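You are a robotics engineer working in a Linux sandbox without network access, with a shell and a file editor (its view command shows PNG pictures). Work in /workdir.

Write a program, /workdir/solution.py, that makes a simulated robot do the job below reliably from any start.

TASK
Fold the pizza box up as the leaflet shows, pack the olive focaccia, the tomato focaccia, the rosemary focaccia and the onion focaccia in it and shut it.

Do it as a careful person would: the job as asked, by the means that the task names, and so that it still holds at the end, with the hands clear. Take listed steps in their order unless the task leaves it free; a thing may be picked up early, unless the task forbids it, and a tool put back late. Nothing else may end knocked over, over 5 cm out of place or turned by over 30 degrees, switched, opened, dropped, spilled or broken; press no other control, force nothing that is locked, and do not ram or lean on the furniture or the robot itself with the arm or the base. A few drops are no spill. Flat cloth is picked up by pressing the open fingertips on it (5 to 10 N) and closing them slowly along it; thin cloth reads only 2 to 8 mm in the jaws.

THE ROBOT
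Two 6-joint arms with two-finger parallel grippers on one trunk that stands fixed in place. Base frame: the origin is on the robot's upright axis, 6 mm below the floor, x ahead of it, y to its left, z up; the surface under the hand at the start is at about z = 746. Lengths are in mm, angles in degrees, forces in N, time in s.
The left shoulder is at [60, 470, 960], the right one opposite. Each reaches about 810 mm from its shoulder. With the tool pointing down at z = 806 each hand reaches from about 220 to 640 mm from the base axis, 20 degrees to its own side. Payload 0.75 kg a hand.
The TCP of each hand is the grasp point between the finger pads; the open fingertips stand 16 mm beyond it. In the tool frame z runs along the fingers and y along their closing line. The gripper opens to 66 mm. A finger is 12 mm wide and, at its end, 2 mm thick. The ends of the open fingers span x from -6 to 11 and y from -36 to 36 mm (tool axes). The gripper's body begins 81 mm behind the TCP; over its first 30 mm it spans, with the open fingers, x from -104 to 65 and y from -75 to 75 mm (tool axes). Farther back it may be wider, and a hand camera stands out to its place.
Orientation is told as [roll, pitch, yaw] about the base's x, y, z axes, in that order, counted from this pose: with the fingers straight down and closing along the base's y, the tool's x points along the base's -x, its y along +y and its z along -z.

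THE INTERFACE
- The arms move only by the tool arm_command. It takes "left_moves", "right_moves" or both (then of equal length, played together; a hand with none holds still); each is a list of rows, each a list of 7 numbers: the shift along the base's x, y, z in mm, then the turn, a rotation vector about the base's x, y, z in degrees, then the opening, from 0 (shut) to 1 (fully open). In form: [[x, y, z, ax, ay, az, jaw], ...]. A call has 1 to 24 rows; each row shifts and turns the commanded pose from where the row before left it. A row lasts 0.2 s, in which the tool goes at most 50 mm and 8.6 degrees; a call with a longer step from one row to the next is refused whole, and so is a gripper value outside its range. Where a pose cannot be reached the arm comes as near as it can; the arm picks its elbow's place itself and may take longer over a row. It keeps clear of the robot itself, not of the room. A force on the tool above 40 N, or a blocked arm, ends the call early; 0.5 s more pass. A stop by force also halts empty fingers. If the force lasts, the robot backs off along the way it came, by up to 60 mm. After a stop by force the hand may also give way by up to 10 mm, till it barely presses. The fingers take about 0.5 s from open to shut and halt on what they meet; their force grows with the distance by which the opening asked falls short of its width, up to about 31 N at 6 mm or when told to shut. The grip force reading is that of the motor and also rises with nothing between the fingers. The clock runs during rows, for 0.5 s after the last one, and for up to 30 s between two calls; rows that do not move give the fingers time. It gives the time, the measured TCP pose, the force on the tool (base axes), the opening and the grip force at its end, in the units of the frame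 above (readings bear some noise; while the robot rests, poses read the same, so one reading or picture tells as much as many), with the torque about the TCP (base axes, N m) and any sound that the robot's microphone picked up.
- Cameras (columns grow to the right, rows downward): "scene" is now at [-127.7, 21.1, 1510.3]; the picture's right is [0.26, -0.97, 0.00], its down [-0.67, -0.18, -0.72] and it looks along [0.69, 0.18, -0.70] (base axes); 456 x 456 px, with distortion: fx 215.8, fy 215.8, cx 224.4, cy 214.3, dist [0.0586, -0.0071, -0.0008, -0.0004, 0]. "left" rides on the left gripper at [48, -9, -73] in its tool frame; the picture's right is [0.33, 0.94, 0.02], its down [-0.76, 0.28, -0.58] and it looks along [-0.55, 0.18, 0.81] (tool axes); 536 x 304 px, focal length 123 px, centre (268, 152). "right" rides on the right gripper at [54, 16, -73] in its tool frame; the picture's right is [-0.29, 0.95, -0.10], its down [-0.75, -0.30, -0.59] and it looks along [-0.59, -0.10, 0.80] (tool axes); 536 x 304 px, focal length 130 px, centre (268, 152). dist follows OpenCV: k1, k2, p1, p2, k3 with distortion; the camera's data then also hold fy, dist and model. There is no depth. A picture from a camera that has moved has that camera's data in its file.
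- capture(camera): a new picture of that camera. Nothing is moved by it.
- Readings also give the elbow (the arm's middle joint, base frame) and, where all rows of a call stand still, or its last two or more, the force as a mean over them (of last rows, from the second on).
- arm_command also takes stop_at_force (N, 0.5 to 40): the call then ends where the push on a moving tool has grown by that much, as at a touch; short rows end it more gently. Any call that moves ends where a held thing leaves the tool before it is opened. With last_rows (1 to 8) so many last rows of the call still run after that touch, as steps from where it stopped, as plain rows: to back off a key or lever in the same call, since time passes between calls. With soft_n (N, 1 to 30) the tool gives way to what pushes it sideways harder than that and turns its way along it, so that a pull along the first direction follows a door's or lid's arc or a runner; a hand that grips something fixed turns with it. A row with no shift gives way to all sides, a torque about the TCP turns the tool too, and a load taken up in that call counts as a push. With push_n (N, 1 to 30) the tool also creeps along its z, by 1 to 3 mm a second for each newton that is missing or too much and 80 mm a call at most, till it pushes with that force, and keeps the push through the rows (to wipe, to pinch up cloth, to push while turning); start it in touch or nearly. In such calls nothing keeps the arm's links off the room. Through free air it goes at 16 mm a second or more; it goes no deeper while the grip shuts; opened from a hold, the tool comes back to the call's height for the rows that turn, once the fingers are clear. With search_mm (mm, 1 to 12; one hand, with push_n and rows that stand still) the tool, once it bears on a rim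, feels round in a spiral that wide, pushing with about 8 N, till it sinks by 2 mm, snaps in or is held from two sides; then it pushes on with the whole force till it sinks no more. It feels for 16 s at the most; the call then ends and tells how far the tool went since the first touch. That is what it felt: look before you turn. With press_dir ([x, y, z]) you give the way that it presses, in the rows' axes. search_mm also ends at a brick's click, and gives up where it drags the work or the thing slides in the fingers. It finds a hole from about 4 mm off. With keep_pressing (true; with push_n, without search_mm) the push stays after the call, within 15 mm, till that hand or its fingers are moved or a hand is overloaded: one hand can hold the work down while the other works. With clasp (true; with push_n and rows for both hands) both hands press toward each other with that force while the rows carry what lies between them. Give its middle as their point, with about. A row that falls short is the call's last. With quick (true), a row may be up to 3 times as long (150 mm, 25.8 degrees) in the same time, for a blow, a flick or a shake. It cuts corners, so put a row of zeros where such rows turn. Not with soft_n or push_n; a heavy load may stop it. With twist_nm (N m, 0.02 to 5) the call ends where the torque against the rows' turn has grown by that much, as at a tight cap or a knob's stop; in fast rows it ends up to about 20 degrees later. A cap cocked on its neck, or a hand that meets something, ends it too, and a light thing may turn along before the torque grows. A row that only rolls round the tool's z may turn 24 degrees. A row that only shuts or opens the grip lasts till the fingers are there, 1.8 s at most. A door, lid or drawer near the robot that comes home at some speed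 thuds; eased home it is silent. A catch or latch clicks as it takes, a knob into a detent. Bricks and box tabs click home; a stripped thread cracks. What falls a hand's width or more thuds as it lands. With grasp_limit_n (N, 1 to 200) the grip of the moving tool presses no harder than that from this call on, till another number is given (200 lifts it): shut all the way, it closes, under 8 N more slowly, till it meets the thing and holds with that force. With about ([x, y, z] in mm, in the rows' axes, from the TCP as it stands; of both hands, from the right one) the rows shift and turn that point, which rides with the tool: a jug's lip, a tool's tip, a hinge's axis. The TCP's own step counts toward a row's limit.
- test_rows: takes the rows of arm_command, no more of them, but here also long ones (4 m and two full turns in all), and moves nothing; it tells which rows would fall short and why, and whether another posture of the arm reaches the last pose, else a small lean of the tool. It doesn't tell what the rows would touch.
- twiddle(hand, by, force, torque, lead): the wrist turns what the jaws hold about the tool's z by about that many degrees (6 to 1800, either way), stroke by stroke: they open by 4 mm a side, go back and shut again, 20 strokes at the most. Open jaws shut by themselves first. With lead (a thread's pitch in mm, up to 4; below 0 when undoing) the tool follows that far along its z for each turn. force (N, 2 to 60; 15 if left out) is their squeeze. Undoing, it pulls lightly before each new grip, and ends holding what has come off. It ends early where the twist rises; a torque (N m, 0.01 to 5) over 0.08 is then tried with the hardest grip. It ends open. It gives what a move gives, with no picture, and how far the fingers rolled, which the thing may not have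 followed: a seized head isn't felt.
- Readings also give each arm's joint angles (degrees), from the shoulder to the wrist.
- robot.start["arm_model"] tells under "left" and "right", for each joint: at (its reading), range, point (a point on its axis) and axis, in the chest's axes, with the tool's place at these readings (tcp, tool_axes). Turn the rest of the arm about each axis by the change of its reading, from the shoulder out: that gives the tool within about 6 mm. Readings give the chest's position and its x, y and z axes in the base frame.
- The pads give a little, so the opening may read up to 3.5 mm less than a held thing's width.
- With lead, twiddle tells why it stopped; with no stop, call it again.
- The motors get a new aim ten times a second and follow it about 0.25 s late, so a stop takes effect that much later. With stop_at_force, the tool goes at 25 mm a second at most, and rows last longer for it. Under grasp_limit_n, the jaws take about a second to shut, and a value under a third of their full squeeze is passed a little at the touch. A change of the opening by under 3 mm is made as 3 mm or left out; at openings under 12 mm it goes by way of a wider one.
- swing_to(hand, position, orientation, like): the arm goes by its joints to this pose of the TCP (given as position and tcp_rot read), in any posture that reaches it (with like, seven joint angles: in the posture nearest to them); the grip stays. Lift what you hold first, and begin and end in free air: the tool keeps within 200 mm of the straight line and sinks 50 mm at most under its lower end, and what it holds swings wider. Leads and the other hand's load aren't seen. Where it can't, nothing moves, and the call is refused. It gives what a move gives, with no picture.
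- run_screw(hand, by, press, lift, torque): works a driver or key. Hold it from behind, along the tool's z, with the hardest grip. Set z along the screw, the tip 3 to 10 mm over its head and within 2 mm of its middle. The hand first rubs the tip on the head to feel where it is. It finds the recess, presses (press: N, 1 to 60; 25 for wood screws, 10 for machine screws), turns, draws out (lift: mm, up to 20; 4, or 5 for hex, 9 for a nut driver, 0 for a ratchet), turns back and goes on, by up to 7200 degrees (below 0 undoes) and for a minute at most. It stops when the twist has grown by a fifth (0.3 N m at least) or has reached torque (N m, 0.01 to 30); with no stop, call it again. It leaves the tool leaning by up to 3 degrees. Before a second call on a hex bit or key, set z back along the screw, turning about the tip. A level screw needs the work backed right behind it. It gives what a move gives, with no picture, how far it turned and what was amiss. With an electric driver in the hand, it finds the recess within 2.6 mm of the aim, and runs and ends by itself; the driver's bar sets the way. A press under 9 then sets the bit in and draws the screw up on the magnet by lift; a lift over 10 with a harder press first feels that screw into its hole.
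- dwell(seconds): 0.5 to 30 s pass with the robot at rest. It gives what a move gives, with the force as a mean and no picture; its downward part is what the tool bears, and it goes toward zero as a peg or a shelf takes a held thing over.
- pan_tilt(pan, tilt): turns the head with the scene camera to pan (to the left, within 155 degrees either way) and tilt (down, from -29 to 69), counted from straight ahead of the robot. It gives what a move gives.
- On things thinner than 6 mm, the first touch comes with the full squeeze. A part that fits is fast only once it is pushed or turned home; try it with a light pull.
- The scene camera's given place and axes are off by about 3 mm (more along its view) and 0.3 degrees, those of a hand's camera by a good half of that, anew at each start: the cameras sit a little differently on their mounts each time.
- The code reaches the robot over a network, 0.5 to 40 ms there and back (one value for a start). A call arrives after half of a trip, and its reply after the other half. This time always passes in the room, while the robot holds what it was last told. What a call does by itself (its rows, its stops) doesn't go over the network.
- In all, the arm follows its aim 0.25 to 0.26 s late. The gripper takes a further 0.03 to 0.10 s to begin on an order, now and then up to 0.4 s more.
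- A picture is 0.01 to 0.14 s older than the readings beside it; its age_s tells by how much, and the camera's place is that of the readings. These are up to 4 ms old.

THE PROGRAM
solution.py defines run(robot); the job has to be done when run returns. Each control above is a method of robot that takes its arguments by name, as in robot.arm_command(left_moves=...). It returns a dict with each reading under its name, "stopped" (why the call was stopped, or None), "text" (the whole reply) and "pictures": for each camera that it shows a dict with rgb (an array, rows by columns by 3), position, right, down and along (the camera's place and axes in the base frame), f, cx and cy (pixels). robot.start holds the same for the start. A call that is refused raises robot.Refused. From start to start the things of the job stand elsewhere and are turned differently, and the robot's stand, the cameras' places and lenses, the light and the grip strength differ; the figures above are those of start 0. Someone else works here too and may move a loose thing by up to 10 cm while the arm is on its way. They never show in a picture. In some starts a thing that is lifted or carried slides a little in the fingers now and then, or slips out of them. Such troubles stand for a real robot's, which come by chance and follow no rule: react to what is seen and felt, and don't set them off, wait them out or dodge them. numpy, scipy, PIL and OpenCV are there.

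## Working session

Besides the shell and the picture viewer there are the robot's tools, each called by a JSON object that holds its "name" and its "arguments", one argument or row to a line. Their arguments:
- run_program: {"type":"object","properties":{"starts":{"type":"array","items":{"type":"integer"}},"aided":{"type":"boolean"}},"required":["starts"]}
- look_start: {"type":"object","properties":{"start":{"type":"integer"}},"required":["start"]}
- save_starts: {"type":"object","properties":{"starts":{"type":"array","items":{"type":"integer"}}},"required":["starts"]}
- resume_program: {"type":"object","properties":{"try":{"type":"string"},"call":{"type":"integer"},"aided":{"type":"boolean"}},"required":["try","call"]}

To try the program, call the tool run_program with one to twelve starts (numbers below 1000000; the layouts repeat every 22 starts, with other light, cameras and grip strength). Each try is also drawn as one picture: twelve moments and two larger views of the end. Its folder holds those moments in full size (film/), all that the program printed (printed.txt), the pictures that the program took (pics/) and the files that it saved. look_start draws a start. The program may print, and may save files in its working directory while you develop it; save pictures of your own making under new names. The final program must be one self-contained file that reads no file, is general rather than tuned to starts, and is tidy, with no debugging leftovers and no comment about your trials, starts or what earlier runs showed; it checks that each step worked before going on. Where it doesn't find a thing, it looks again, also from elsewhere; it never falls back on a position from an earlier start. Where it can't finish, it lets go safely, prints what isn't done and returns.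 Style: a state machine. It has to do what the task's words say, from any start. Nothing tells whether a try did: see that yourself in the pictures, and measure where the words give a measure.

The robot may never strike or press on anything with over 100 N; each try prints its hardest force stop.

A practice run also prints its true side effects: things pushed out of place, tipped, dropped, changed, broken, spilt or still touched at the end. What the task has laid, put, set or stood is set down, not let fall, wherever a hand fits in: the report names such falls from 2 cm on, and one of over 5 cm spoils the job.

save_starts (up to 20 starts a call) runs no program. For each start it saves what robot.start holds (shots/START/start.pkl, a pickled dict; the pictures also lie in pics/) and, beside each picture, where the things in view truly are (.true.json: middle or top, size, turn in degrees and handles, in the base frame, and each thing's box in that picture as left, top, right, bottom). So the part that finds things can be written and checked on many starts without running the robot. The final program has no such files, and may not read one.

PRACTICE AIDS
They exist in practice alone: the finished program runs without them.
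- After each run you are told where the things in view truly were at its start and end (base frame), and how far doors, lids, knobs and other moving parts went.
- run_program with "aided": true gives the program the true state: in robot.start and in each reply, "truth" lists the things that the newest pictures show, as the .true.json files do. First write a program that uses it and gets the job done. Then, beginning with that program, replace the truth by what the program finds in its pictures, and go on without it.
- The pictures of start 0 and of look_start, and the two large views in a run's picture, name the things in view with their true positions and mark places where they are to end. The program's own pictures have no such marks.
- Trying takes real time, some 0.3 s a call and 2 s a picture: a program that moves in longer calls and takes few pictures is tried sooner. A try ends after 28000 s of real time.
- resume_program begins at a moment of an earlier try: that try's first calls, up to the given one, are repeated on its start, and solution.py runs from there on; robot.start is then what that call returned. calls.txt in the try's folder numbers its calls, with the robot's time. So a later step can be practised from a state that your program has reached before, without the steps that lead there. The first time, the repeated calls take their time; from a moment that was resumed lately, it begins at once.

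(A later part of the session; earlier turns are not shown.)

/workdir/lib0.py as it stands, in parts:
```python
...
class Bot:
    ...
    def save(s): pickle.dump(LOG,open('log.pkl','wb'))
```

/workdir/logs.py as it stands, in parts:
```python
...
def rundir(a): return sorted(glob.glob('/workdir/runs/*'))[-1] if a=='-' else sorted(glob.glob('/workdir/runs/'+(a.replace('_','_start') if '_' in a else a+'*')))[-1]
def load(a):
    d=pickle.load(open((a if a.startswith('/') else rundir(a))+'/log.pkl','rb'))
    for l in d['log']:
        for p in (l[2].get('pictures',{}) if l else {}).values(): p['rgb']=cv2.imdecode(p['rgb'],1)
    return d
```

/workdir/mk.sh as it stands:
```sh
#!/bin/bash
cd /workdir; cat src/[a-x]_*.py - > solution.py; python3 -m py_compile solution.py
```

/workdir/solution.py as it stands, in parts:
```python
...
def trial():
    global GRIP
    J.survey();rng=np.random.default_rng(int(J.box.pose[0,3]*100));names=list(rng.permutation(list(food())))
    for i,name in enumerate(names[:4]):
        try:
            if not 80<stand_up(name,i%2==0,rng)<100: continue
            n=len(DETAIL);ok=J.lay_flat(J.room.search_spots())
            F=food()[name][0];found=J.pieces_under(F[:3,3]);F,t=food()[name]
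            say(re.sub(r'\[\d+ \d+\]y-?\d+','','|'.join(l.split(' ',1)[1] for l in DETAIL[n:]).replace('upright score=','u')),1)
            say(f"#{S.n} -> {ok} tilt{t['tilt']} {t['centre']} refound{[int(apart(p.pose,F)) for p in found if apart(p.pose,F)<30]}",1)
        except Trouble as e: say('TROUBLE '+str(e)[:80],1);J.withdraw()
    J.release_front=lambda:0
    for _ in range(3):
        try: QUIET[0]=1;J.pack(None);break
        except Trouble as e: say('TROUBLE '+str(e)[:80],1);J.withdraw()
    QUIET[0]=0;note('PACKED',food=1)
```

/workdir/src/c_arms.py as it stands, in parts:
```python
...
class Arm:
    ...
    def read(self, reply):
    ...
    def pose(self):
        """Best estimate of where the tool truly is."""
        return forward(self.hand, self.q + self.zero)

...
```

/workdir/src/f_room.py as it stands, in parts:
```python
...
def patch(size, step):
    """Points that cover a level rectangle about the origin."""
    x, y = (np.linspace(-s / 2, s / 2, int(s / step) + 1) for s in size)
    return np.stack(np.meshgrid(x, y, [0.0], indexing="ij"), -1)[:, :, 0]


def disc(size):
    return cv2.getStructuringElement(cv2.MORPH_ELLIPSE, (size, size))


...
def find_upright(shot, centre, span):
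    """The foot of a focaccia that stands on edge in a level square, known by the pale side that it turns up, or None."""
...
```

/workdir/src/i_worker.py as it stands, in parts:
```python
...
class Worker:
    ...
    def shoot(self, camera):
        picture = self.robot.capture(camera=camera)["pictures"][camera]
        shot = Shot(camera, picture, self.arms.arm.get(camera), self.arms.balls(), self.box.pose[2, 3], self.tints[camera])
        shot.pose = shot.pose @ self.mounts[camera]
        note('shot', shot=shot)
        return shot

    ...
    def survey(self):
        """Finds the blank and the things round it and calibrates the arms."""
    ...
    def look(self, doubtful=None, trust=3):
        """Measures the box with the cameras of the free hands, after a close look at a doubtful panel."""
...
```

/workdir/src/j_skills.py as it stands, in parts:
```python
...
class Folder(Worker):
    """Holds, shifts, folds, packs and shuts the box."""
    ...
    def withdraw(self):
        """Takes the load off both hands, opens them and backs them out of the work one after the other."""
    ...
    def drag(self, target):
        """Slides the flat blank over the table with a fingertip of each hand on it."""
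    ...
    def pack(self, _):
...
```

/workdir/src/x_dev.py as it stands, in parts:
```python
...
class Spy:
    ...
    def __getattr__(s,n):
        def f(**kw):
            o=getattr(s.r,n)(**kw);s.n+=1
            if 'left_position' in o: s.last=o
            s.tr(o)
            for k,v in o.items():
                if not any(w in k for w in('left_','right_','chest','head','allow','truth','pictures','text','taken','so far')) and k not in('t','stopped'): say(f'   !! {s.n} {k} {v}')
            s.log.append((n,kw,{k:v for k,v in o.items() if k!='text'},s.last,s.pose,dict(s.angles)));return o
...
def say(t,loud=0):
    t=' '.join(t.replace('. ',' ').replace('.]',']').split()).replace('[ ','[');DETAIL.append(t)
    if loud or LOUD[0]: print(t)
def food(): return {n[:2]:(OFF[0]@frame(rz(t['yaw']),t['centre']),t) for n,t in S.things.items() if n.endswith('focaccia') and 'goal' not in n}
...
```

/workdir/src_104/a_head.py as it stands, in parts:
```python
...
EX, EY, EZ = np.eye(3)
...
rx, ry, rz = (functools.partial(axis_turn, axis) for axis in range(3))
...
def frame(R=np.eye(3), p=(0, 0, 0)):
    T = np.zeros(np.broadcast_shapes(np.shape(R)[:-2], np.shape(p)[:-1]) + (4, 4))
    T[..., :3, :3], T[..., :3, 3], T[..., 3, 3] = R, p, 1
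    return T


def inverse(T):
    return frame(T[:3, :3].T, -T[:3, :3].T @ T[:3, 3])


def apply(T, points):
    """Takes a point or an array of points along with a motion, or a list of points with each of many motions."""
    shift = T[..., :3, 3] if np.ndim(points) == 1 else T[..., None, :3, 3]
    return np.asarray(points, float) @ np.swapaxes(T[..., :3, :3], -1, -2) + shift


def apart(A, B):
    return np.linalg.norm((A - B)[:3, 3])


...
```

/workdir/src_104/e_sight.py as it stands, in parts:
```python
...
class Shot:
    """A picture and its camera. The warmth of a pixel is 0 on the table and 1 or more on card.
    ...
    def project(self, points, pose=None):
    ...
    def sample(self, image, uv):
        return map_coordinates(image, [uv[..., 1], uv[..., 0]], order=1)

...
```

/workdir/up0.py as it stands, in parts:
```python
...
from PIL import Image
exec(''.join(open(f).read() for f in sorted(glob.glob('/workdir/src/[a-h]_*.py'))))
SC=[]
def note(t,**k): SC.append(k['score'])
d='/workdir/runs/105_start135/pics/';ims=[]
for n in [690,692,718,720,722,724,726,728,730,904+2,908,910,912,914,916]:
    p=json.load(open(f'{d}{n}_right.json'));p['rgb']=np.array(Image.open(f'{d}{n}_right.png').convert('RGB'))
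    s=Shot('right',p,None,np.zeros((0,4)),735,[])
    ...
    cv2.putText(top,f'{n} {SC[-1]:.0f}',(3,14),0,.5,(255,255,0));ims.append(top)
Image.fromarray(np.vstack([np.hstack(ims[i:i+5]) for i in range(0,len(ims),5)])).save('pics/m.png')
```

{"name": "run_program", "arguments": {
  "starts": [135,224,231,233,234],
  "aided": true
}}

```text
start 135: the program ran to its end; ended at 252 s after 120 calls; force stops 0; side effects: tomato focaccia was dropped, not set down; tomato focaccia was let fall 5 cm into its place; onion focaccia was let fall 3 cm into its place; picture: runs/107_start135/film.png
truly, at the start (base frame, mm): pizza box middle [389.0, 184.0, 736.0], turned 8.0 degrees; olive focaccia middle [522.0, -178.0, 756.0], turned 122.0 degrees; pizza box inside top [388.0, 185.0, 738.0], turned 8.0 degrees; tomato focaccia middle [595.0, -137.0, 756.0], turned 152.0 degrees; rosemary focaccia middle [455.0, -140.0, 756.0], turned -134.0 degrees; onion focaccia middle [523.0, -84.0, 756.0], turned 88.0 degrees; pizza box front wall middle [404.0, 79.0, 736.0], turned to -0.0 degrees (shut 90.0, open 0.0); pizza box left front ear middle [280.0, 59.0, 736.0], turned to -0.0 degrees (shut 90.0, open 0.0); pizza box left side middle [264.0, 165.0, 736.0], turned to 0.0 degrees (shut 90.0, open 0.0); pizza box wall top middle [408.0, 52.0, 736.0], turned to -0.0 degrees (shut 90.0, open 0.0); pizza box inner wall middle [412.0, 25.0, 736.0], turned to -0.0 degrees (shut 90.0, open 0.0); pizza box back wall middle [374.0, 288.0, 736.0], turned to -0.0 degrees (shut 90.0, open 0.0); pizza box left back ear middle [249.0, 270.0, 736.0], turned to 0.0 degrees (shut 90.0, open 0.0); pizza box right front ear middle [528.0, 95.0, 736.0], turned to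 -0.0 degrees (shut 90.0, open 0.0); pizza box right side middle [513.0, 202.0, 736.0], turned to 0.0 degrees (shut 90.0, open 0.0); serving board middle [517.0, -133.0, 741.0], turned -134.0 degrees
truly, at the end (base frame, mm): pizza box middle [389.0, 184.0, 736.0], turned 8.0 degrees; olive focaccia middle [516.0, -179.0, 768.0], turned 149.0 degrees; pizza box inside top [388.0, 185.0, 738.0], turned 8.0 degrees; tomato focaccia middle [548.0, -148.0, 756.0], turned 131.0 degrees; rosemary focaccia middle [446.0, -125.0, 756.0], turned -148.0 degrees; onion focaccia middle [502.0, -107.0, 756.0], turned 127.0 degrees; serving board middle [517.0, -133.0, 741.0], turned -134.0 degrees; pizza box lid middle [359.0, 388.0, 736.0], turned to 0.0 degrees (shut 90.0, open 0.0); pizza box left lid wing middle [244.0, 374.0, 736.0], turned to 0.0 degrees (shut 90.0, open 0.0); pizza box lid flap middle [345.0, 483.0, 736.0], turned to 0.0 degrees (shut 90.0, open 0.0); pizza box back wall middle [374.0, 288.0, 736.0], turned to -0.0 degrees (shut 90.0, open 0.0); pizza box left back ear middle [249.0, 270.0, 736.0], turned to 0.0 degrees (shut 90.0, open 0.0); pizza box right lid wing middle [473.0, 407.0, 736.0], turned to 0.0 degrees (shut 90.0, open 0.0); pizza box inner wall middle [412.0, 25.0, 736.0], turned to -0.0 degrees (shut 90.0, open 0.0); pizza box wall top middle [408.0, 52.0, 736.0], turned to -0.0 degrees (shut 90.0, open 0.0); pizza box right back ear middle [498.0, 306.0, 736.0], turned to 0.0 degrees (shut 90.0, open 0.0)
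truly, parts that move: pizza box front wall turns from 90 (shut) to 0 (open) degrees: -0 at the start, -0 to -0 on the way, -0 at the end; pizza box left front ear turns from 90 (shut) to 0 (open) degrees: -0 at the start, -0 to -0 on the way, -0 at the end; pizza box left side turns from 90 (shut) to 0 (open) degrees: 0 at the start, 0 to 0 on the way, 0 at the end; pizza box wall top turns from 90 (shut) to 0 (open) degrees: -0 at the start, -0 to -0 on the way, -0 at the end; pizza box inner wall turns from 90 (shut) to 0 (open) degrees: -0 at the start, -0 to -0 on the way, -0 at the end; pizza box back wall turns from 90 (shut) to 0 (open) degrees: -0 at the start, -0 to -0 on the way, -0 at the end; pizza box left back ear turns from 90 (shut) to 0 (open) degrees: 0 at the start, 0 to 0 on the way, 0 at the end; pizza box right front ear turns from 90 (shut) to 0 (open) degrees: -0 at the start, -0 to -0 on the way, -0 at the end
#49 CAL off[-2 2 2] L[0 -0 -0 -2 1 -2] R[1 -0 1 -3 -2 -4] 0.51
TROUBLE a path of the right hand is out of reach
#83 UP ro endFalse c3 w52 tilt0 [446.0, -125.0, 756.0] yaw-148.0
TROUBLE a path of the right hand is out of reach
#117 UP ol endFalse c30 w52 tilt24 [516.0, -179.0, 768.0] yaw149.0
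TROUBLE a path of the right hand is out of reach
TROUBLE a path of the right hand is out of reach
TROUBLE a path of the right hand is out of reach
#120 PACKED [389 184]y8

start 224: the program ran to its end; ended at 291 s after 125 calls; force stops 0; side effects: olive focaccia broken; tomato focaccia broken; rosemary focaccia was let fall 2 cm into its place; picture: runs/107_start224/film.png
truly, at the start (base frame, mm): pizza box middle [447.0, 167.0, 746.0], turned -11.0 degrees; olive focaccia middle [276.0, -319.0, 766.0], turned 147.0 degrees; pizza box inside top [448.0, 169.0, 747.0], turned -11.0 degrees; tomato focaccia middle [362.0, -326.0, 766.0], turned 167.0 degrees; rosemary focaccia middle [384.0, -241.0, 766.0], turned 145.0 degrees; onion focaccia middle [286.0, -219.0, 766.0], turned 100.0 degrees; pizza box left front ear middle [303.0, 87.0, 746.0], turned to -0.0 degrees (shut 90.0, open 0.0); pizza box wall top middle [421.0, 37.0, 746.0], turned to -0.0 degrees (shut 90.0, open 0.0); pizza box front wall middle [426.0, 64.0, 746.0], turned to -0.0 degrees (shut 90.0, open 0.0); pizza box inner wall middle [416.0, 11.0, 746.0], turned to -0.0 degrees (shut 90.0, open 0.0); pizza box left side middle [324.0, 192.0, 746.0], turned to 0.0 degrees (shut 90.0, open 0.0); pizza box right front ear middle [549.0, 37.0, 746.0], turned to -0.0 degrees (shut 90.0, open 0.0); pizza box right side middle [571.0, 142.0, 746.0], turned to 0.0 degrees (shut 90.0, open 0.0); pizza box left back ear middle [345.0, 295.0, 746.0], turned to 0.0 degrees (shut 90.0, open 0.0); pizza box back wall middle [469.0, 271.0, 746.0], turned to -0.0 degrees (shut 90.0, open 0.0); serving board middle [335.0, -274.0, 750.0], turned -4.0 degrees
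truly, at the end (base frame, mm): pizza box middle [447.0, 167.0, 746.0], turned -11.0 degrees; olive focaccia middle [281.0, -320.0, 762.0], turned 147.0 degrees; pizza box inside top [448.0, 169.0, 747.0], turned -11.0 degrees; tomato focaccia middle [372.0, -323.0, 762.0], turned 168.0 degrees; rosemary focaccia middle [386.0, -239.0, 766.0], turned 135.0 degrees; onion focaccia middle [296.0, -229.0, 766.0], turned 101.0 degrees; serving board middle [338.0, -274.0, 750.0], turned -4.0 degrees; pizza box left lid wing middle [376.0, 396.0, 746.0], turned to 0.0 degrees (shut 90.0, open 0.0); pizza box left back ear middle [345.0, 295.0, 746.0], turned to 0.0 degrees (shut 90.0, open 0.0); pizza box lid middle [489.0, 370.0, 746.0], turned to 0.0 degrees (shut 90.0, open 0.0); pizza box lid flap middle [508.0, 464.0, 746.0], turned to 0.0 degrees (shut 90.0, open 0.0); pizza box back wall middle [469.0, 271.0, 746.0], turned to -0.0 degrees (shut 90.0, open 0.0); pizza box left side middle [324.0, 192.0, 746.0], turned to 0.0 degrees (shut 90.0, open 0.0); pizza box inner wall middle [416.0, 11.0, 746.0], turned to -0.0 degrees (shut 90.0, open 0.0); pizza box right lid wing middle [602.0, 350.0, 746.0], turned to 0.0 degrees (shut 90.0, open 0.0); pizza box wall top middle [421.0, 37.0, 746.0], turned to -0.0 degrees (shut 90.0, open 0.0)
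truly, parts that move: pizza box left front ear turns from 90 (shut) to 0 (open) degrees: -0 at the start, -0 to -0 on the way, -0 at the end; pizza box wall top turns from 90 (shut) to 0 (open) degrees: -0 at the start, -0 to -0 on the way, -0 at the end; pizza box front wall turns from 90 (shut) to 0 (open) degrees: -0 at the start, -0 to -0 on the way, -0 at the end; pizza box inner wall turns from 90 (shut) to 0 (open) degrees: -0 at the start, -0 to -0 on the way, -0 at the end; pizza box left side turns from 90 (shut) to 0 (open) degrees: 0 at the start, 0 to 0 on the way, 0 at the end; pizza box right front ear turns from 90 (shut) to 0 (open) degrees: -0 at the start, -0 to -0 on the way, -0 at the end; pizza box right side turns from 90 (shut) to 0 (open) degrees: 0 at the start, 0 to 0 on the way, 0 at the end; pizza box left back ear turns from 90 (shut) to 0 (open) degrees: 0 at the start, 0 to 0 on the way, 0 at the end
#46 CAL off[-0 2 0] L[0 -0 0 -2 0 -2] R[-0 -0 0 1 -1 1] 0.46
#66 UP on endTrue c2 w41 tilt0 [293.0, -230.0, 766.0] yaw101.0
#86 UP to endFalse c2 w57 tilt0 [372.0, -322.0, 762.0] yaw168.0
#104 UP ro endTrue c2 w41 tilt0 [386.0, -238.0, 766.0] yaw135.0
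#122 UP ol endFalse c6 w58 tilt0 [281.0, -320.0, 762.0] yaw147.0
TROUBLE a path of the right hand is out of reach
TROUBLE a path of the right hand is out of reach
TROUBLE a path of the right hand is out of reach
#125 PACKED [447 167]y-12

start 231: the program ran to its end; ended at 469 s after 234 calls; force stops 0; side effects: none; picture: runs/107_start231/film.png
truly, at the start (base frame, mm): pizza box middle [361.0, 65.0, 736.0], turned -27.0 degrees; olive focaccia middle [307.0, -293.0, 757.0], turned -59.0 degrees; pizza box inside top [362.0, 67.0, 738.0], turned -27.0 degrees; tomato focaccia middle [380.0, -208.0, 757.0], turned 85.0 degrees; rosemary focaccia middle [394.0, -362.0, 757.0], turned -89.0 degrees; onion focaccia middle [435.0, -300.0, 757.0], turned 178.0 degrees; pizza box front wall middle [314.0, -30.0, 736.0], turned to -0.0 degrees (shut 90.0, open 0.0); pizza box wall top middle [302.0, -54.0, 736.0], turned to -0.0 degrees (shut 90.0, open 0.0); pizza box right side middle [474.0, 9.0, 736.0], turned to 0.0 degrees (shut 90.0, open 0.0); pizza box inner wall middle [290.0, -78.0, 736.0], turned to 0.0 degrees (shut 90.0, open 0.0); pizza box right front ear middle [426.0, -87.0, 736.0], turned to -0.0 degrees (shut 90.0, open 0.0); pizza box left side middle [249.0, 121.0, 736.0], turned to 0.0 degrees (shut 90.0, open 0.0); pizza box back wall middle [408.0, 160.0, 736.0], turned to -0.0 degrees (shut 90.0, open 0.0); serving board middle [382.0, -288.0, 741.0], turned -140.0 degrees; pizza box right back ear middle [520.0, 103.0, 736.0], turned to 0.0 degrees (shut 90.0, open 0.0); pizza box left back ear middle [296.0, 215.0, 736.0], turned to 0.0 degrees (shut 90.0, open 0.0)
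truly, at the end (base frame, mm): pizza box middle [361.0, 65.0, 736.0], turned -27.0 degrees; olive focaccia middle [409.0, 83.0, 747.0], turned 63.0 degrees; pizza box inside top [362.0, 67.0, 738.0], turned -27.0 degrees; tomato focaccia middle [344.0, 121.0, 747.0], turned -112.0 degrees; rosemary focaccia middle [381.0, 25.0, 747.0], turned -118.0 degrees; onion focaccia middle [314.0, 59.0, 747.0], turned -116.0 degrees; pizza box front wall middle [314.0, -30.0, 736.0], turned to 0.0 degrees (shut 90.0, open 0.0); pizza box wall top middle [302.0, -54.0, 736.0], turned to -0.0 degrees (shut 90.0, open 0.0); pizza box inner wall middle [290.0, -78.0, 736.0], turned to -0.0 degrees (shut 90.0, open 0.0); pizza box left side middle [249.0, 121.0, 736.0], turned to 0.0 degrees (shut 90.0, open 0.0); pizza box right side middle [474.0, 9.0, 736.0], turned to 0.0 degrees (shut 90.0, open 0.0); pizza box right front ear middle [426.0, -87.0, 736.0], turned to 0.0 degrees (shut 90.0, open 0.0); pizza box back wall middle [408.0, 160.0, 736.0], turned to 0.0 degrees (shut 90.0, open 0.0); pizza box left back ear middle [296.0, 215.0, 736.0], turned to 0.0 degrees (shut 90.0, open 0.0); pizza box right back ear middle [520.0, 103.0, 736.0], turned to 0.0 degrees (shut 90.0, open 0.0); pizza box left lid wing middle [351.0, 304.0, 736.0], turned to 0.0 degrees (shut 90.0, open 0.0)
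truly, parts that move: pizza box front wall turns from 90 (shut) to 0 (open) degrees: -0 at the start, -0 to -0 on the way, 0 at the end; pizza box wall top turns from 90 (shut) to 0 (open) degrees: -0 at the start, -0 to -0 on the way, -0 at the end; pizza box right side turns from 90 (shut) to 0 (open) degrees: 0 at the start, 0 to 0 on the way, 0 at the end; pizza box inner wall turns from 90 (shut) to 0 (open) degrees: 0 at the start, 0 to 0 on the way, -0 at the end; pizza box right front ear turns from 90 (shut) to 0 (open) degrees: -0 at the start, -0 to -0 on the way, 0 at the end; pizza box left side turns from 90 (shut) to 0 (open) degrees: 0 at the start, 0 to 0 on the way, 0 at the end; pizza box back wall turns from 90 (shut) to 0 (open) degrees: -0 at the start, -0 to -0 on the way, 0 at the end; pizza box right back ear turns from 90 (shut) to 0 (open) degrees: 0 at the start, 0 to 0 on the way, 0 at the end
#48 CAL off[-6 4 2] L[1 -0 0 -3 2 2] R[0 -0 0 1 -1 0] 0.51
#70 UP to endTrue c2 w38 tilt0 [380.0, -222.0, 757.0] yaw99.0
#88 UP ro endFalse c3 w52 tilt0 [378.0, -353.0, 757.0] yaw-120.0
#106 UP on endTrue c3 w40 tilt0 [424.0, -294.0, 757.0] yaw148.0
#124 UP ol endFalse c8 w52 tilt0 [311.0, -279.0, 757.0] yaw-29.0
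#234 PACKED ol[35 37 11]-1 to[-40 43 11]4 ro[36 -27 11]-2 on[-40 -26 11]0 [361 65]y-26

start 233: the program ran to its end; ended at 231 s after 106 calls; force stops 0; side effects: none; picture: runs/107_start233/film.png
truly, at the start (base frame, mm): pizza box middle [382.0, 184.0, 746.0], turned 5.0 degrees; olive focaccia middle [551.0, -109.0, 768.0], turned 175.0 degrees; pizza box inside top [381.0, 186.0, 748.0], turned 5.0 degrees; tomato focaccia middle [562.0, -199.0, 768.0], turned 174.0 degrees; rosemary focaccia middle [473.0, -211.0, 768.0], turned -137.0 degrees; onion focaccia middle [444.0, -122.0, 768.0], turned 15.0 degrees; serving board middle [523.0, -156.0, 751.0], turned -76.0 degrees; pizza box left side middle [256.0, 173.0, 746.0], turned to 0.0 degrees (shut 90.0, open 0.0); pizza box inner wall middle [395.0, 24.0, 746.0], turned to 0.0 degrees (shut 90.0, open 0.0); pizza box left front ear middle [266.0, 66.0, 746.0], turned to -0.0 degrees (shut 90.0, open 0.0); pizza box front wall middle [391.0, 78.0, 746.0], turned to -0.0 degrees (shut 90.0, open 0.0); pizza box wall top middle [393.0, 51.0, 746.0], turned to -0.0 degrees (shut 90.0, open 0.0); pizza box left back ear middle [248.0, 278.0, 746.0], turned to 0.0 degrees (shut 90.0, open 0.0); pizza box back wall middle [373.0, 289.0, 746.0], turned to -0.0 degrees (shut 90.0, open 0.0); pizza box right side middle [507.0, 195.0, 746.0], turned to 0.0 degrees (shut 90.0, open 0.0); pizza box right front ear middle [516.0, 88.0, 746.0], turned to -0.0 degrees (shut 90.0, open 0.0)
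truly, at the end (base frame, mm): pizza box middle [382.0, 184.0, 746.0], turned 5.0 degrees; olive focaccia middle [551.0, -109.0, 768.0], turned 175.0 degrees; pizza box inside top [381.0, 186.0, 748.0], turned 5.0 degrees; tomato focaccia middle [567.0, -211.0, 768.0], turned -156.0 degrees; rosemary focaccia middle [477.0, -199.0, 768.0], turned -108.0 degrees; onion focaccia middle [454.0, -133.0, 768.0], turned 45.0 degrees; serving board middle [523.0, -156.0, 751.0], turned -76.0 degrees; pizza box lid middle [364.0, 389.0, 746.0], turned to 0.0 degrees (shut 90.0, open 0.0); pizza box left lid wing middle [249.0, 383.0, 746.0], turned to 0.0 degrees (shut 90.0, open 0.0); pizza box lid flap middle [356.0, 485.0, 746.0], turned to 0.0 degrees (shut 90.0, open 0.0); pizza box back wall middle [373.0, 289.0, 746.0], turned to -0.0 degrees (shut 90.0, open 0.0); pizza box left back ear middle [248.0, 278.0, 746.0], turned to 0.0 degrees (shut 90.0, open 0.0); pizza box right lid wing middle [479.0, 402.0, 746.0], turned to 0.0 degrees (shut 90.0, open 0.0); pizza box right back ear middle [498.0, 299.0, 746.0], turned to 0.0 degrees (shut 90.0, open 0.0); pizza box inner wall middle [395.0, 24.0, 746.0], turned to 0.0 degrees (shut 90.0, open 0.0); pizza box left side middle [256.0, 173.0, 746.0], turned to 0.0 degrees (shut 90.0, open 0.0)
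truly, parts that move: pizza box left side turns from 90 (shut) to 0 (open) degrees: 0 at the start, 0 to 0 on the way, 0 at the end; pizza box inner wall turns from 90 (shut) to 0 (open) degrees: 0 at the start, 0 to 0 on the way, 0 at the end; pizza box left front ear turns from 90 (shut) to 0 (open) degrees: -0 at the start, -0 to -0 on the way, -0 at the end; pizza box front wall turns from 90 (shut) to 0 (open) degrees: -0 at the start, -0 to -0 on the way, -0 at the end; pizza box wall top turns from 90 (shut) to 0 (open) degrees: -0 at the start, -0 to -0 on the way, -0 at the end; pizza box left back ear turns from 90 (shut) to 0 (open) degrees: 0 at the start, 0 to 0 on the way, 0 at the end; pizza box back wall turns from 90 (shut) to 0 (open) degrees: -0 at the start, -0 to -0 on the way, -0 at the end; pizza box right side turns from 90 (shut) to 0 (open) degrees: 0 at the start, 0 to 0 on the way, 0 at the end
#50 CAL off[1 1 2] L[-0 0 -0 -0 -0 -2] R[-1 -0 -0 3 0 1] 0.47
#68 UP ro endTrue c8 w40 tilt0 [477.0, -199.0, 768.0] yaw-108.0
#84 UP on endFalse c3 w52 tilt0 [454.0, -133.0, 768.0] yaw45.0
TROUBLE a path of the right hand is out of reach
#103 UP to endFalse c26 w52 tilt0 [567.0, -211.0, 768.0] yaw-156.0
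TROUBLE a path of the right hand is out of reach
TROUBLE a path of the right hand is out of reach
TROUBLE a path of the right hand is out of reach
#106 PACKED [382 184]y5

start 234: the program ran to its end; ended at 438 s after 210 calls; force stops 0; side effects: none; picture: runs/107_start234/film.png
truly, at the start (base frame, mm): pizza box middle [330.0, -22.0, 751.0], turned 11.0 degrees; olive focaccia middle [466.0, -370.0, 771.0], turned -18.0 degrees; pizza box inside top [330.0, -20.0, 752.0], turned 11.0 degrees; tomato focaccia middle [376.0, -285.0, 771.0], turned -170.0 degrees; rosemary focaccia middle [370.0, -360.0, 771.0], turned -118.0 degrees; onion focaccia middle [492.0, -252.0, 771.0], turned 158.0 degrees; pizza box front wall middle [350.0, -126.0, 751.0], turned to -0.0 degrees (shut 90.0, open 0.0); pizza box right side middle [454.0, 2.0, 751.0], turned to 0.0 degrees (shut 90.0, open 0.0); pizza box back wall middle [310.0, 82.0, 751.0], turned to -0.0 degrees (shut 90.0, open 0.0); pizza box wall top middle [356.0, -152.0, 751.0], turned to -0.0 degrees (shut 90.0, open 0.0); pizza box left side middle [207.0, -46.0, 751.0], turned to 0.0 degrees (shut 90.0, open 0.0); pizza box right front ear middle [474.0, -103.0, 751.0], turned to -0.0 degrees (shut 90.0, open 0.0); pizza box right back ear middle [433.0, 106.0, 751.0], turned to 0.0 degrees (shut 90.0, open 0.0); pizza box inner wall middle [361.0, -179.0, 751.0], turned to -0.0 degrees (shut 90.0, open 0.0); pizza box left front ear middle [228.0, -151.0, 751.0], turned to -0.0 degrees (shut 90.0, open 0.0); pizza box lid middle [291.0, 181.0, 751.0], turned to 0.0 degrees (shut 90.0, open 0.0)
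truly, at the end (base frame, mm): pizza box middle [330.0, -22.0, 751.0], turned 11.0 degrees; olive focaccia middle [357.0, 22.0, 762.0], turned 101.0 degrees; pizza box inside top [330.0, -20.0, 752.0], turned 11.0 degrees; tomato focaccia middle [285.0, 8.0, 762.0], turned -79.0 degrees; rosemary focaccia middle [372.0, -45.0, 762.0], turned -79.0 degrees; onion focaccia middle [300.0, -61.0, 762.0], turned 99.0 degrees; pizza box back wall middle [310.0, 82.0, 751.0], turned to 0.0 degrees (shut 90.0, open 0.0); pizza box front wall middle [350.0, -126.0, 751.0], turned to 0.0 degrees (shut 90.0, open 0.0); pizza box left side middle [207.0, -46.0, 751.0], turned to 0.0 degrees (shut 90.0, open 0.0); pizza box right side middle [454.0, 2.0, 751.0], turned to 0.0 degrees (shut 90.0, open 0.0); pizza box wall top middle [356.0, -152.0, 751.0], turned to 0.0 degrees (shut 90.0, open 0.0); pizza box inner wall middle [361.0, -179.0, 751.0], turned to 0.0 degrees (shut 90.0, open 0.0); pizza box left back ear middle [187.0, 57.0, 751.0], turned to 0.0 degrees (shut 90.0, open 0.0); pizza box right back ear middle [433.0, 106.0, 751.0], turned to 0.0 degrees (shut 90.0, open 0.0); pizza box left front ear middle [228.0, -151.0, 751.0], turned to 0.0 degrees (shut 90.0, open 0.0); pizza box right front ear middle [474.0, -103.0, 751.0], turned to 0.0 degrees (shut 90.0, open 0.0)
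truly, parts that move: pizza box front wall turns from 90 (shut) to 0 (open) degrees: -0 at the start, -0 to -0 on the way, 0 at the end; pizza box right side turns from 90 (shut) to 0 (open) degrees: 0 at the start, 0 to 0 on the way, 0 at the end; pizza box back wall turns from 90 (shut) to 0 (open) degrees: -0 at the start, -0 to -0 on the way, 0 at the end; pizza box wall top turns from 90 (shut) to 0 (open) degrees: -0 at the start, -0 to -0 on the way, 0 at the end; pizza box left side turns from 90 (shut) to 0 (open) degrees: 0 at the start, 0 to 0 on the way, 0 at the end; pizza box right front ear turns from 90 (shut) to 0 (open) degrees: -0 at the start, -0 to -0 on the way, 0 at the end; pizza box right back ear turns from 90 (shut) to 0 (open) degrees: 0 at the start, 0 to 0 on the way, 0 at the end; pizza box inner wall turns from 90 (shut) to 0 (open) degrees: -0 at the start, -0 to -0 on the way, 0 at the end
#46 CAL off[-4 -2 1] L[1 -0 0 -2 -0 2] R[-0 0 0 -0 1 -0] 0.49
#63 UP to endTrue c4 w43 tilt0 [390.0, -285.0, 771.0] yaw175.0
#78 UP ol endFalse c2 w55 tilt0 [464.0, -386.0, 771.0] yaw-3.0
#96 UP on endTrue c3 w43 tilt0 [484.0, -241.0, 771.0] yaw128.0
#115 UP ro endFalse c2 w56 tilt0 [361.0, -351.0, 771.0] yaw-133.0
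#210 PACKED ol[35 38 11]0 to[-39 38 11]0 ro[37 -31 11]0 on[-37 -33 11]-2 [330 -22]y11
```

```bash
cd /workdir && cat > standing.txt <<'E'

_tip=Folder.tip_over
def _t(self,foot):
    _tip(self,foot);N=min(food(),key=lambda n:apart(food()[n][0],foot));self.shoot('right');t=food()[N][1]
    say(f"#{S.n} tipped {N} tilt{t['tilt']} {t['centre']}",1)
Folder.tip_over=_t
def trial():
    J.survey();J.release_front=lambda:0
    if J.box.pose[1,3]>90: J.drag(frame(J.box.pose[:3,:3],[370,85,J.box.pose[2,3]]));J.look()
    for _ in range(3):
        try: J.pack(None);break
        except Trouble as e: say('TROUBLE '+str(e)[:80],1);J.withdraw()
E
./mk.sh < standing.txt
```

```text
(no output)
```

{"name": "resume_program", "arguments": {
  "try": "106_start231",
  "call": 118,
  "aided": true
}}

```text
start 231: the program ran to its end; ended at 869 s after 291 calls; force stops 0; side effects: none; picture: runs/108_start231/film.png
truly, at the start (base frame, mm): pizza box middle [361.0, 65.0, 736.0], turned -27.0 degrees; olive focaccia middle [307.0, -293.0, 757.0], turned -59.0 degrees; pizza box inside top [362.0, 67.0, 738.0], turned -27.0 degrees; tomato focaccia middle [380.0, -208.0, 757.0], turned 85.0 degrees; rosemary focaccia middle [394.0, -362.0, 757.0], turned -89.0 degrees; onion focaccia middle [435.0, -300.0, 757.0], turned 178.0 degrees; pizza box front wall middle [314.0, -30.0, 736.0], turned to -0.0 degrees (shut 90.0, open 0.0); pizza box wall top middle [302.0, -54.0, 736.0], turned to -0.0 degrees (shut 90.0, open 0.0); pizza box right side middle [474.0, 9.0, 736.0], turned to 0.0 degrees (shut 90.0, open 0.0); pizza box inner wall middle [290.0, -78.0, 736.0], turned to 0.0 degrees (shut 90.0, open 0.0); pizza box right front ear middle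 [426.0, -87.0, 736.0], turned to -0.0 degrees (shut 90.0, open 0.0); pizza box left side middle [249.0, 121.0, 736.0], turned to 0.0 degrees (shut 90.0, open 0.0); pizza box back wall middle [408.0, 160.0, 736.0], turned to -0.0 degrees (shut 90.0, open 0.0); serving board middle [382.0, -288.0, 741.0], turned -140.0 degrees; pizza box right back ear middle [520.0, 103.0, 736.0], turned to 0.0 degrees (shut 90.0, open 0.0); pizza box left back ear middle [296.0, 215.0, 736.0], turned to 0.0 degrees (shut 90.0, open 0.0)
truly, at the end (base frame, mm): pizza box middle [361.0, 65.0, 736.0], turned -27.0 degrees; olive focaccia middle [313.0, 58.0, 747.0], turned 64.0 degrees; pizza box inside top [362.0, 67.0, 738.0], turned -27.0 degrees; tomato focaccia middle [411.0, 84.0, 747.0], turned 63.0 degrees; rosemary focaccia middle [381.0, 25.0, 747.0], turned -119.0 degrees; onion focaccia middle [347.0, 123.0, 747.0], turned -116.0 degrees; pizza box front wall middle [314.0, -30.0, 736.0], turned to 0.0 degrees (shut 90.0, open 0.0); pizza box wall top middle [302.0, -54.0, 736.0], turned to -0.0 degrees (shut 90.0, open 0.0); pizza box inner wall middle [290.0, -78.0, 736.0], turned to -0.0 degrees (shut 90.0, open 0.0); pizza box left side middle [249.0, 121.0, 736.0], turned to 0.0 degrees (shut 90.0, open 0.0); pizza box right side middle [474.0, 9.0, 736.0], turned to 0.0 degrees (shut 90.0, open 0.0); pizza box right front ear middle [426.0, -87.0, 736.0], turned to 0.0 degrees (shut 90.0, open 0.0); pizza box back wall middle [408.0, 160.0, 736.0], turned to 0.0 degrees (shut 90.0, open 0.0); pizza box left back ear middle [296.0, 215.0, 736.0], turned to 0.0 degrees (shut 90.0, open 0.0); pizza box right back ear middle [520.0, 103.0, 736.0], turned to 0.0 degrees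 (shut 90.0, open 0.0); pizza box left lid wing middle [351.0, 304.0, 736.0], turned to 0.0 degrees (shut 90.0, open 0.0)
truly, parts that move: pizza box front wall turns from 90 (shut) to 0 (open) degrees: -0 at the start, -0 to -0 on the way, 0 at the end; pizza box wall top turns from 90 (shut) to 0 (open) degrees: -0 at the start, -0 to -0 on the way, -0 at the end; pizza box right side turns from 90 (shut) to 0 (open) degrees: 0 at the start, 0 to 0 on the way, 0 at the end; pizza box inner wall turns from 90 (shut) to 0 (open) degrees: 0 at the start, 0 to 0 on the way, -0 at the end; pizza box right front ear turns from 90 (shut) to 0 (open) degrees: -0 at the start, -0 to -0 on the way, 0 at the end; pizza box left side turns from 90 (shut) to 0 (open) degrees: 0 at the start, 0 to 0 on the way, 0 at the end; pizza box back wall turns from 90 (shut) to 0 (open) degrees: -0 at the start, -0 to -0 on the way, 0 at the end; pizza box right back ear turns from 90 (shut) to 0 (open) degrees: 0 at the start, 0 to 0 on the way, 0 at the end
#48 CAL off[-6 4 2] L[1 -0 0 -3 2 2] R[0 -0 0 1 -1 0] 0.51
#54 PACKED 0/0 0 [361 65]y-26
#80 tipped ro tilt90 [389.0, -358.0, 768.0]
#117 PACKED 1/1 0 to[36 39 11]-1 [361 65]y-26
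#142 tipped ro tilt90 [382.0, -351.0, 768.0]
#174 PACKED 2/2 0 to[36 39 11]-1 on[-39 46 11]0 [361 65]y-26
#199 tipped ro tilt0 [408.0, -377.0, 757.0]
#235 PACKED 3/3 0 to[36 39 11]-1 ro[36 -27 11]-3 on[-39 46 11]0 [361 65]y-26
#266 tipped ol tilt0 [302.0, -255.0, 757.0]
#291 PACKED 4/4 0 ol[-40 -28 11]0 to[36 39 11]-1 ro[36 -27 11]-3 on[-39 46 11]0 [361 65]y-26
```

{"name": "resume_program", "arguments": {
  "try": "106_start233",
  "call": 85,
  "aided": true
}}

```text
start 233: the program ran to its end; ended at 779 s after 305 calls; force stops 0; side effects: none; picture: runs/109_start233/film.png
truly, at the start (base frame, mm): pizza box middle [382.0, 184.0, 746.0], turned 5.0 degrees; olive focaccia middle [551.0, -109.0, 768.0], turned 175.0 degrees; pizza box inside top [381.0, 186.0, 748.0], turned 5.0 degrees; tomato focaccia middle [562.0, -199.0, 768.0], turned 174.0 degrees; rosemary focaccia middle [473.0, -211.0, 768.0], turned -137.0 degrees; onion focaccia middle [444.0, -122.0, 768.0], turned 15.0 degrees; serving board middle [523.0, -156.0, 751.0], turned -76.0 degrees; pizza box left side middle [256.0, 173.0, 746.0], turned to 0.0 degrees (shut 90.0, open 0.0); pizza box inner wall middle [395.0, 24.0, 746.0], turned to 0.0 degrees (shut 90.0, open 0.0); pizza box left front ear middle [266.0, 66.0, 746.0], turned to -0.0 degrees (shut 90.0, open 0.0); pizza box front wall middle [391.0, 78.0, 746.0], turned to -0.0 degrees (shut 90.0, open 0.0); pizza box wall top middle [393.0, 51.0, 746.0], turned to -0.0 degrees (shut 90.0, open 0.0); pizza box left back ear middle [248.0, 278.0, 746.0], turned to 0.0 degrees (shut 90.0, open 0.0); pizza box back wall middle [373.0, 289.0, 746.0], turned to -0.0 degrees (shut 90.0, open 0.0); pizza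 box right side middle [507.0, 195.0, 746.0], turned to 0.0 degrees (shut 90.0, open 0.0); pizza box right front ear middle [516.0, 88.0, 746.0], turned to -0.0 degrees (shut 90.0, open 0.0)
truly, at the end (base frame, mm): pizza box middle [371.0, 85.0, 746.0], turned 5.0 degrees; olive focaccia middle [404.0, 117.0, 758.0], turned -85.0 degrees; pizza box inside top [370.0, 87.0, 748.0], turned 5.0 degrees; tomato focaccia middle [332.0, 118.0, 758.0], turned 96.0 degrees; rosemary focaccia middle [410.0, 56.0, 758.0], turned -86.0 degrees; onion focaccia middle [435.0, -130.0, 779.0], turned 79.0 degrees; serving board middle [533.0, -162.0, 751.0], turned -76.0 degrees; pizza box left lid wing middle [236.0, 282.0, 746.0], turned to 0.1 degrees (shut 90.0, open 0.0); pizza box left back ear middle [236.0, 178.0, 746.0], turned to 0.0 degrees (shut 90.0, open 0.0); pizza box lid middle [351.0, 290.0, 746.0], turned to -0.0 degrees (shut 90.0, open 0.0); pizza box back wall middle [360.0, 190.0, 746.0], turned to 0.0 degrees (shut 90.0, open 0.0); pizza box lid flap middle [342.0, 386.0, 746.0], turned to 0.0 degrees (shut 90.0, open 0.0); pizza box left side middle [245.0, 73.0, 746.0], turned to 0.0 degrees (shut 90.0, open 0.0); pizza box right lid wing middle [466.0, 304.0, 746.0], turned to 0.1 degrees (shut 90.0, open 0.0); pizza box right front ear middle [506.0, -10.0, 746.0], turned to 0.0 degrees (shut 90.0, open 0.0); pizza box inner wall middle [386.0, -74.0, 746.0], turned to 0.1 degrees (shut 90.0, open 0.0)
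truly, parts that move: pizza box left side turns from 90 (shut) to 0 (open) degrees: 0 at the start, 0 to 0 on the way, 0 at the end; pizza box inner wall turns from 90 (shut) to 0 (open) degrees: 0 at the start, 0 to 0.1 on the way, 0.1 at the end; pizza box left front ear turns from 90 (shut) to 0 (open) degrees: -0 at the start, -0 to -0 on the way, 0 at the end; pizza box front wall turns from 90 (shut) to 0 (open) degrees: -0 at the start, -0 to -0 on the way, 0 at the end; pizza box wall top turns from 90 (shut) to 0 (open) degrees: -0 at the start, -0 to 0.1 on the way, 0 at the end; pizza box left back ear turns from 90 (shut) to 0 (open) degrees: 0 at the start, 0 to 0 on the way, 0 at the end; pizza box back wall turns from 90 (shut) to 0 (open) degrees: -0 at the start, -0 to -0 on the way, 0 at the end; pizza box right side turns from 90 (shut) to 0 (open) degrees: 0 at the start, 0 to 0 on the way, 0 at the end
#50 CAL off[1 1 2] L[-0 0 -0 -0 -0 -2] R[-1 -0 -0 3 0 1] 0.47
#82 PACKED 0/0 0 [371 85]y6
#135 PACKED 1/1 0 ol[36 29 12]-1 [371 85]y6
#177 PACKED 2/2 0 ol[36 29 12]-1 to[-35 37 12]0 [371 85]y6
#220 PACKED 3/3 0 ol[36 29 12]-1 to[-35 37 12]0 ro[36 -32 12]-2 [371 85]y6
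TROUBLE a focaccia was not found
#249 PACKED 3/3 0 ol[36 29 12]-1 to[-35 37 12]0 ro[36 -32 12]-2 [371 85]y6
TROUBLE a focaccia was not found
#278 PACKED 3/3 0 ol[36 29 12]-1 to[-35 37 12]0 ro[36 -32 12]-2 [371 85]y6
TROUBLE a focaccia was not found
```

```bash
cd /workdir && for r in 108_start231 109_start233; do grep -E "upright|foot|face" runs/$r/detail.txt | sed -E 's/ \[[0-9]+ [0-9]+\]y.*//; s/upright score=/u/' | head -24 | tr '\n' '|'; echo; done
cat > up1.py <<'E'
"""up1.py RUN:n ...: crops of the right camera"""
import sys,logs,numpy as np,cv2
from PIL import Image
ims=[];C={}
for a in sys.argv[1:]:
    r,n=a.split(':');L=C.setdefault(r,None) or logs.load(r);C[r]=L
    im=L['log'][int(n)-1][2]['pictures']['right']['rgb'][::-1,::-1][110:,130:410];im=cv2.resize(im,None,fx=1.4,fy=1.4,interpolation=cv2.INTER_CUBIC);cv2.putText(im,a,(3,14),0,.5,(255,255,0));ims.append(im)
ims+=[ims[0]*0]*(-len(ims)%4)
Image.fromarray(np.vstack([np.hstack(ims[i:i+4]) for i in range(0,len(ims),4)])).save('pics/m.png')
E
python3 up1.py $(grep face runs/108_start231/detail.txt | sed -E 's/#([0-9]+).*/108:\1/') $(grep upright runs/109_start233/detail.txt | head -4| sed -E 's/#([0-9]+).*/109:\1/')
```

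```text
#70 u61|#72 u91|#72 foot ro err[-1 2 22] yaw50|#74 face slant=64.1|#133 u66|#135 u91|#135 foot ro err[-4 2 22] yaw45|#137 face slant=60.4|#190 u76|#192 u74|#192 foot ro err[-1 2 22] yaw45|#194 face slant=59.4|#251 u19|#253 u19|#255 u29|#257 u65|#259 u71|#259 foot ol err[-5 -3 29] yaw0|#261 face slant=-61.4|
#96 u30|#98 u29|#100 u36|#102 u36|#104 u24|#106 u10|#149 u32|#151 u34|#153 u38|#155 u38|#157 u22|#159 u11|#191 u33|#193 u15|#195 u35|#197 u38|#199 u22|#201 u9|#234 u32|#236 u37|#238 u17|#240 u36|#242 u38|#244 u22|
```

View /workdir/pics/m.png

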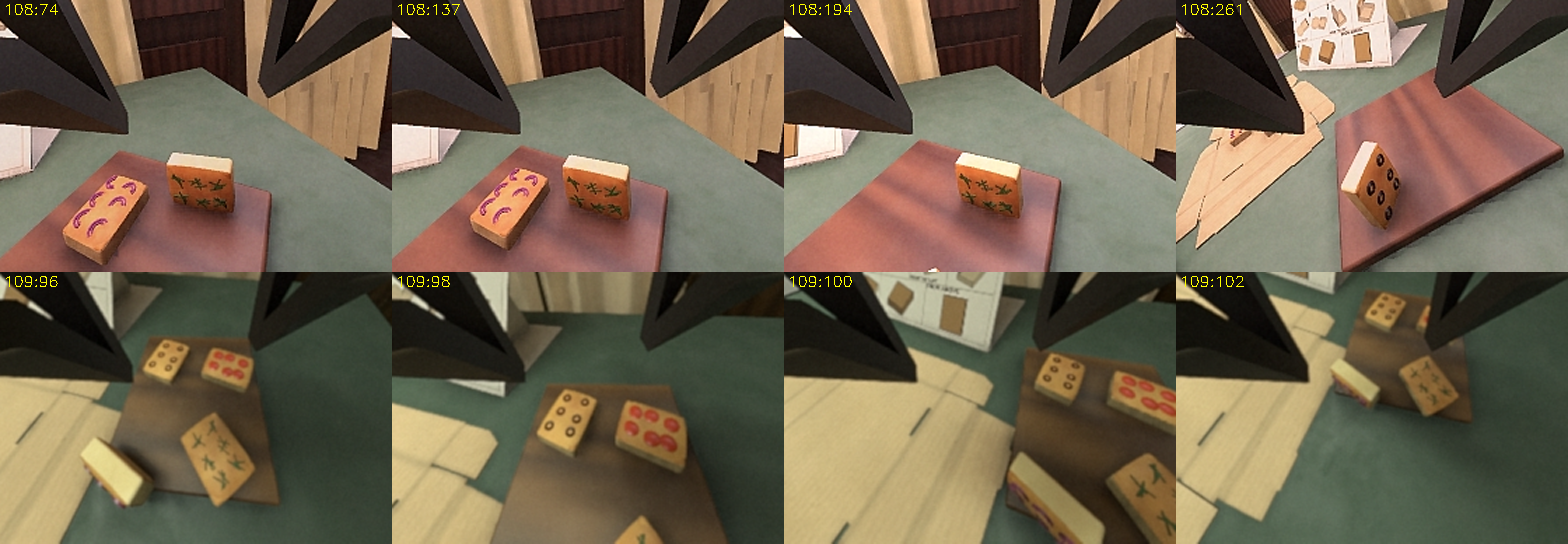

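```bash
cd /workdir && cat > up2.py <<'E'
import glob,json,logs,pickle
from PIL import Image
exec(''.join(open(f).read() for f in sorted(glob.glob('/workdir/src/[a-h]_*.py'))))
def note(*a,**k): pass
ims=[];U=[]
def face_img(s,foot):
    side=np.sign(apply(inverse(foot),s.pose[:3,3])[1]);face=foot@frame(rx(-90*side),22*EZ)
    uv=s.project(apply(face,patch((70,70),.5)+10*EZ));im=np.stack([s.sample(ch,uv) for ch in cv2.split(s.rgb)],-1).astype('uint8').copy()
    cv2.rectangle(im,(70-28,70-34),(70+28,70+34),(0,255,255))
    d=cv2.GaussianBlur(s.sample(np.log(s.rgb+15)@[.4,.6,-.2],s.project(apply(face,patch((34,28),1.5)+10*EZ))),(0,0),.7)
    v=np.percentile(cv2.morphologyEx(d,cv2.MORPH_BLACKHAT,disc(9))[2:-2,2:-2],80)
    cv2.putText(im,f'{v:.3f}',(2,12),0,.45,(255,255,0));ims.append(im)
for r in ['106_224','106_231','106_232','106_233','108','109']:
    L=logs.load(r);foot=None
    for l in open(logs.rundir(r)+'/detail.txt'):
        m=re.match(r'#(\d+) (upright|face|foot)',l)
        if not m: continue
        n=int(m[1]);o=L['shots'][n];pic=L['log'][n-1][2]['pictures']['right'];s=Shot('right',pic,None,np.zeros((0,4)),o['level'],[]);s.pose=o['pose']
        if m[2]=='upright': U.append((r,n,pic,o))
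        if m[2]=='foot':
            F=o['food'][l.split()[2]][0];foot=find_upright(s,np.r_[F[:2,3],o['level']+10.5],120)
        if m[2]=='face': face_img(s,foot)
d='/workdir/runs/105_start135/pics/'
for n in [722,724,910,912]:
    p=json.load(open(f'{d}{n}_right.json'));p['rgb']=np.array(Image.open(f'{d}{n}_right.png').convert('RGB'));s=Shot('right',p,None,np.zeros((0,4)),735,[])
    F=find_upright(s,np.r_[603,-126,750],120)
    if F is not None: face_img(s,F)
pickle.dump(U,open('upright.pkl','wb'))
ims+=[ims[0]*0]*(-len(ims)%7)
Image.fromarray(np.vstack([np.hstack(ims[i:i+7]) for i in range(0,len(ims),7)])).save('pics/m.png')
E
python3 up2.py
```

```text
(no output)
```

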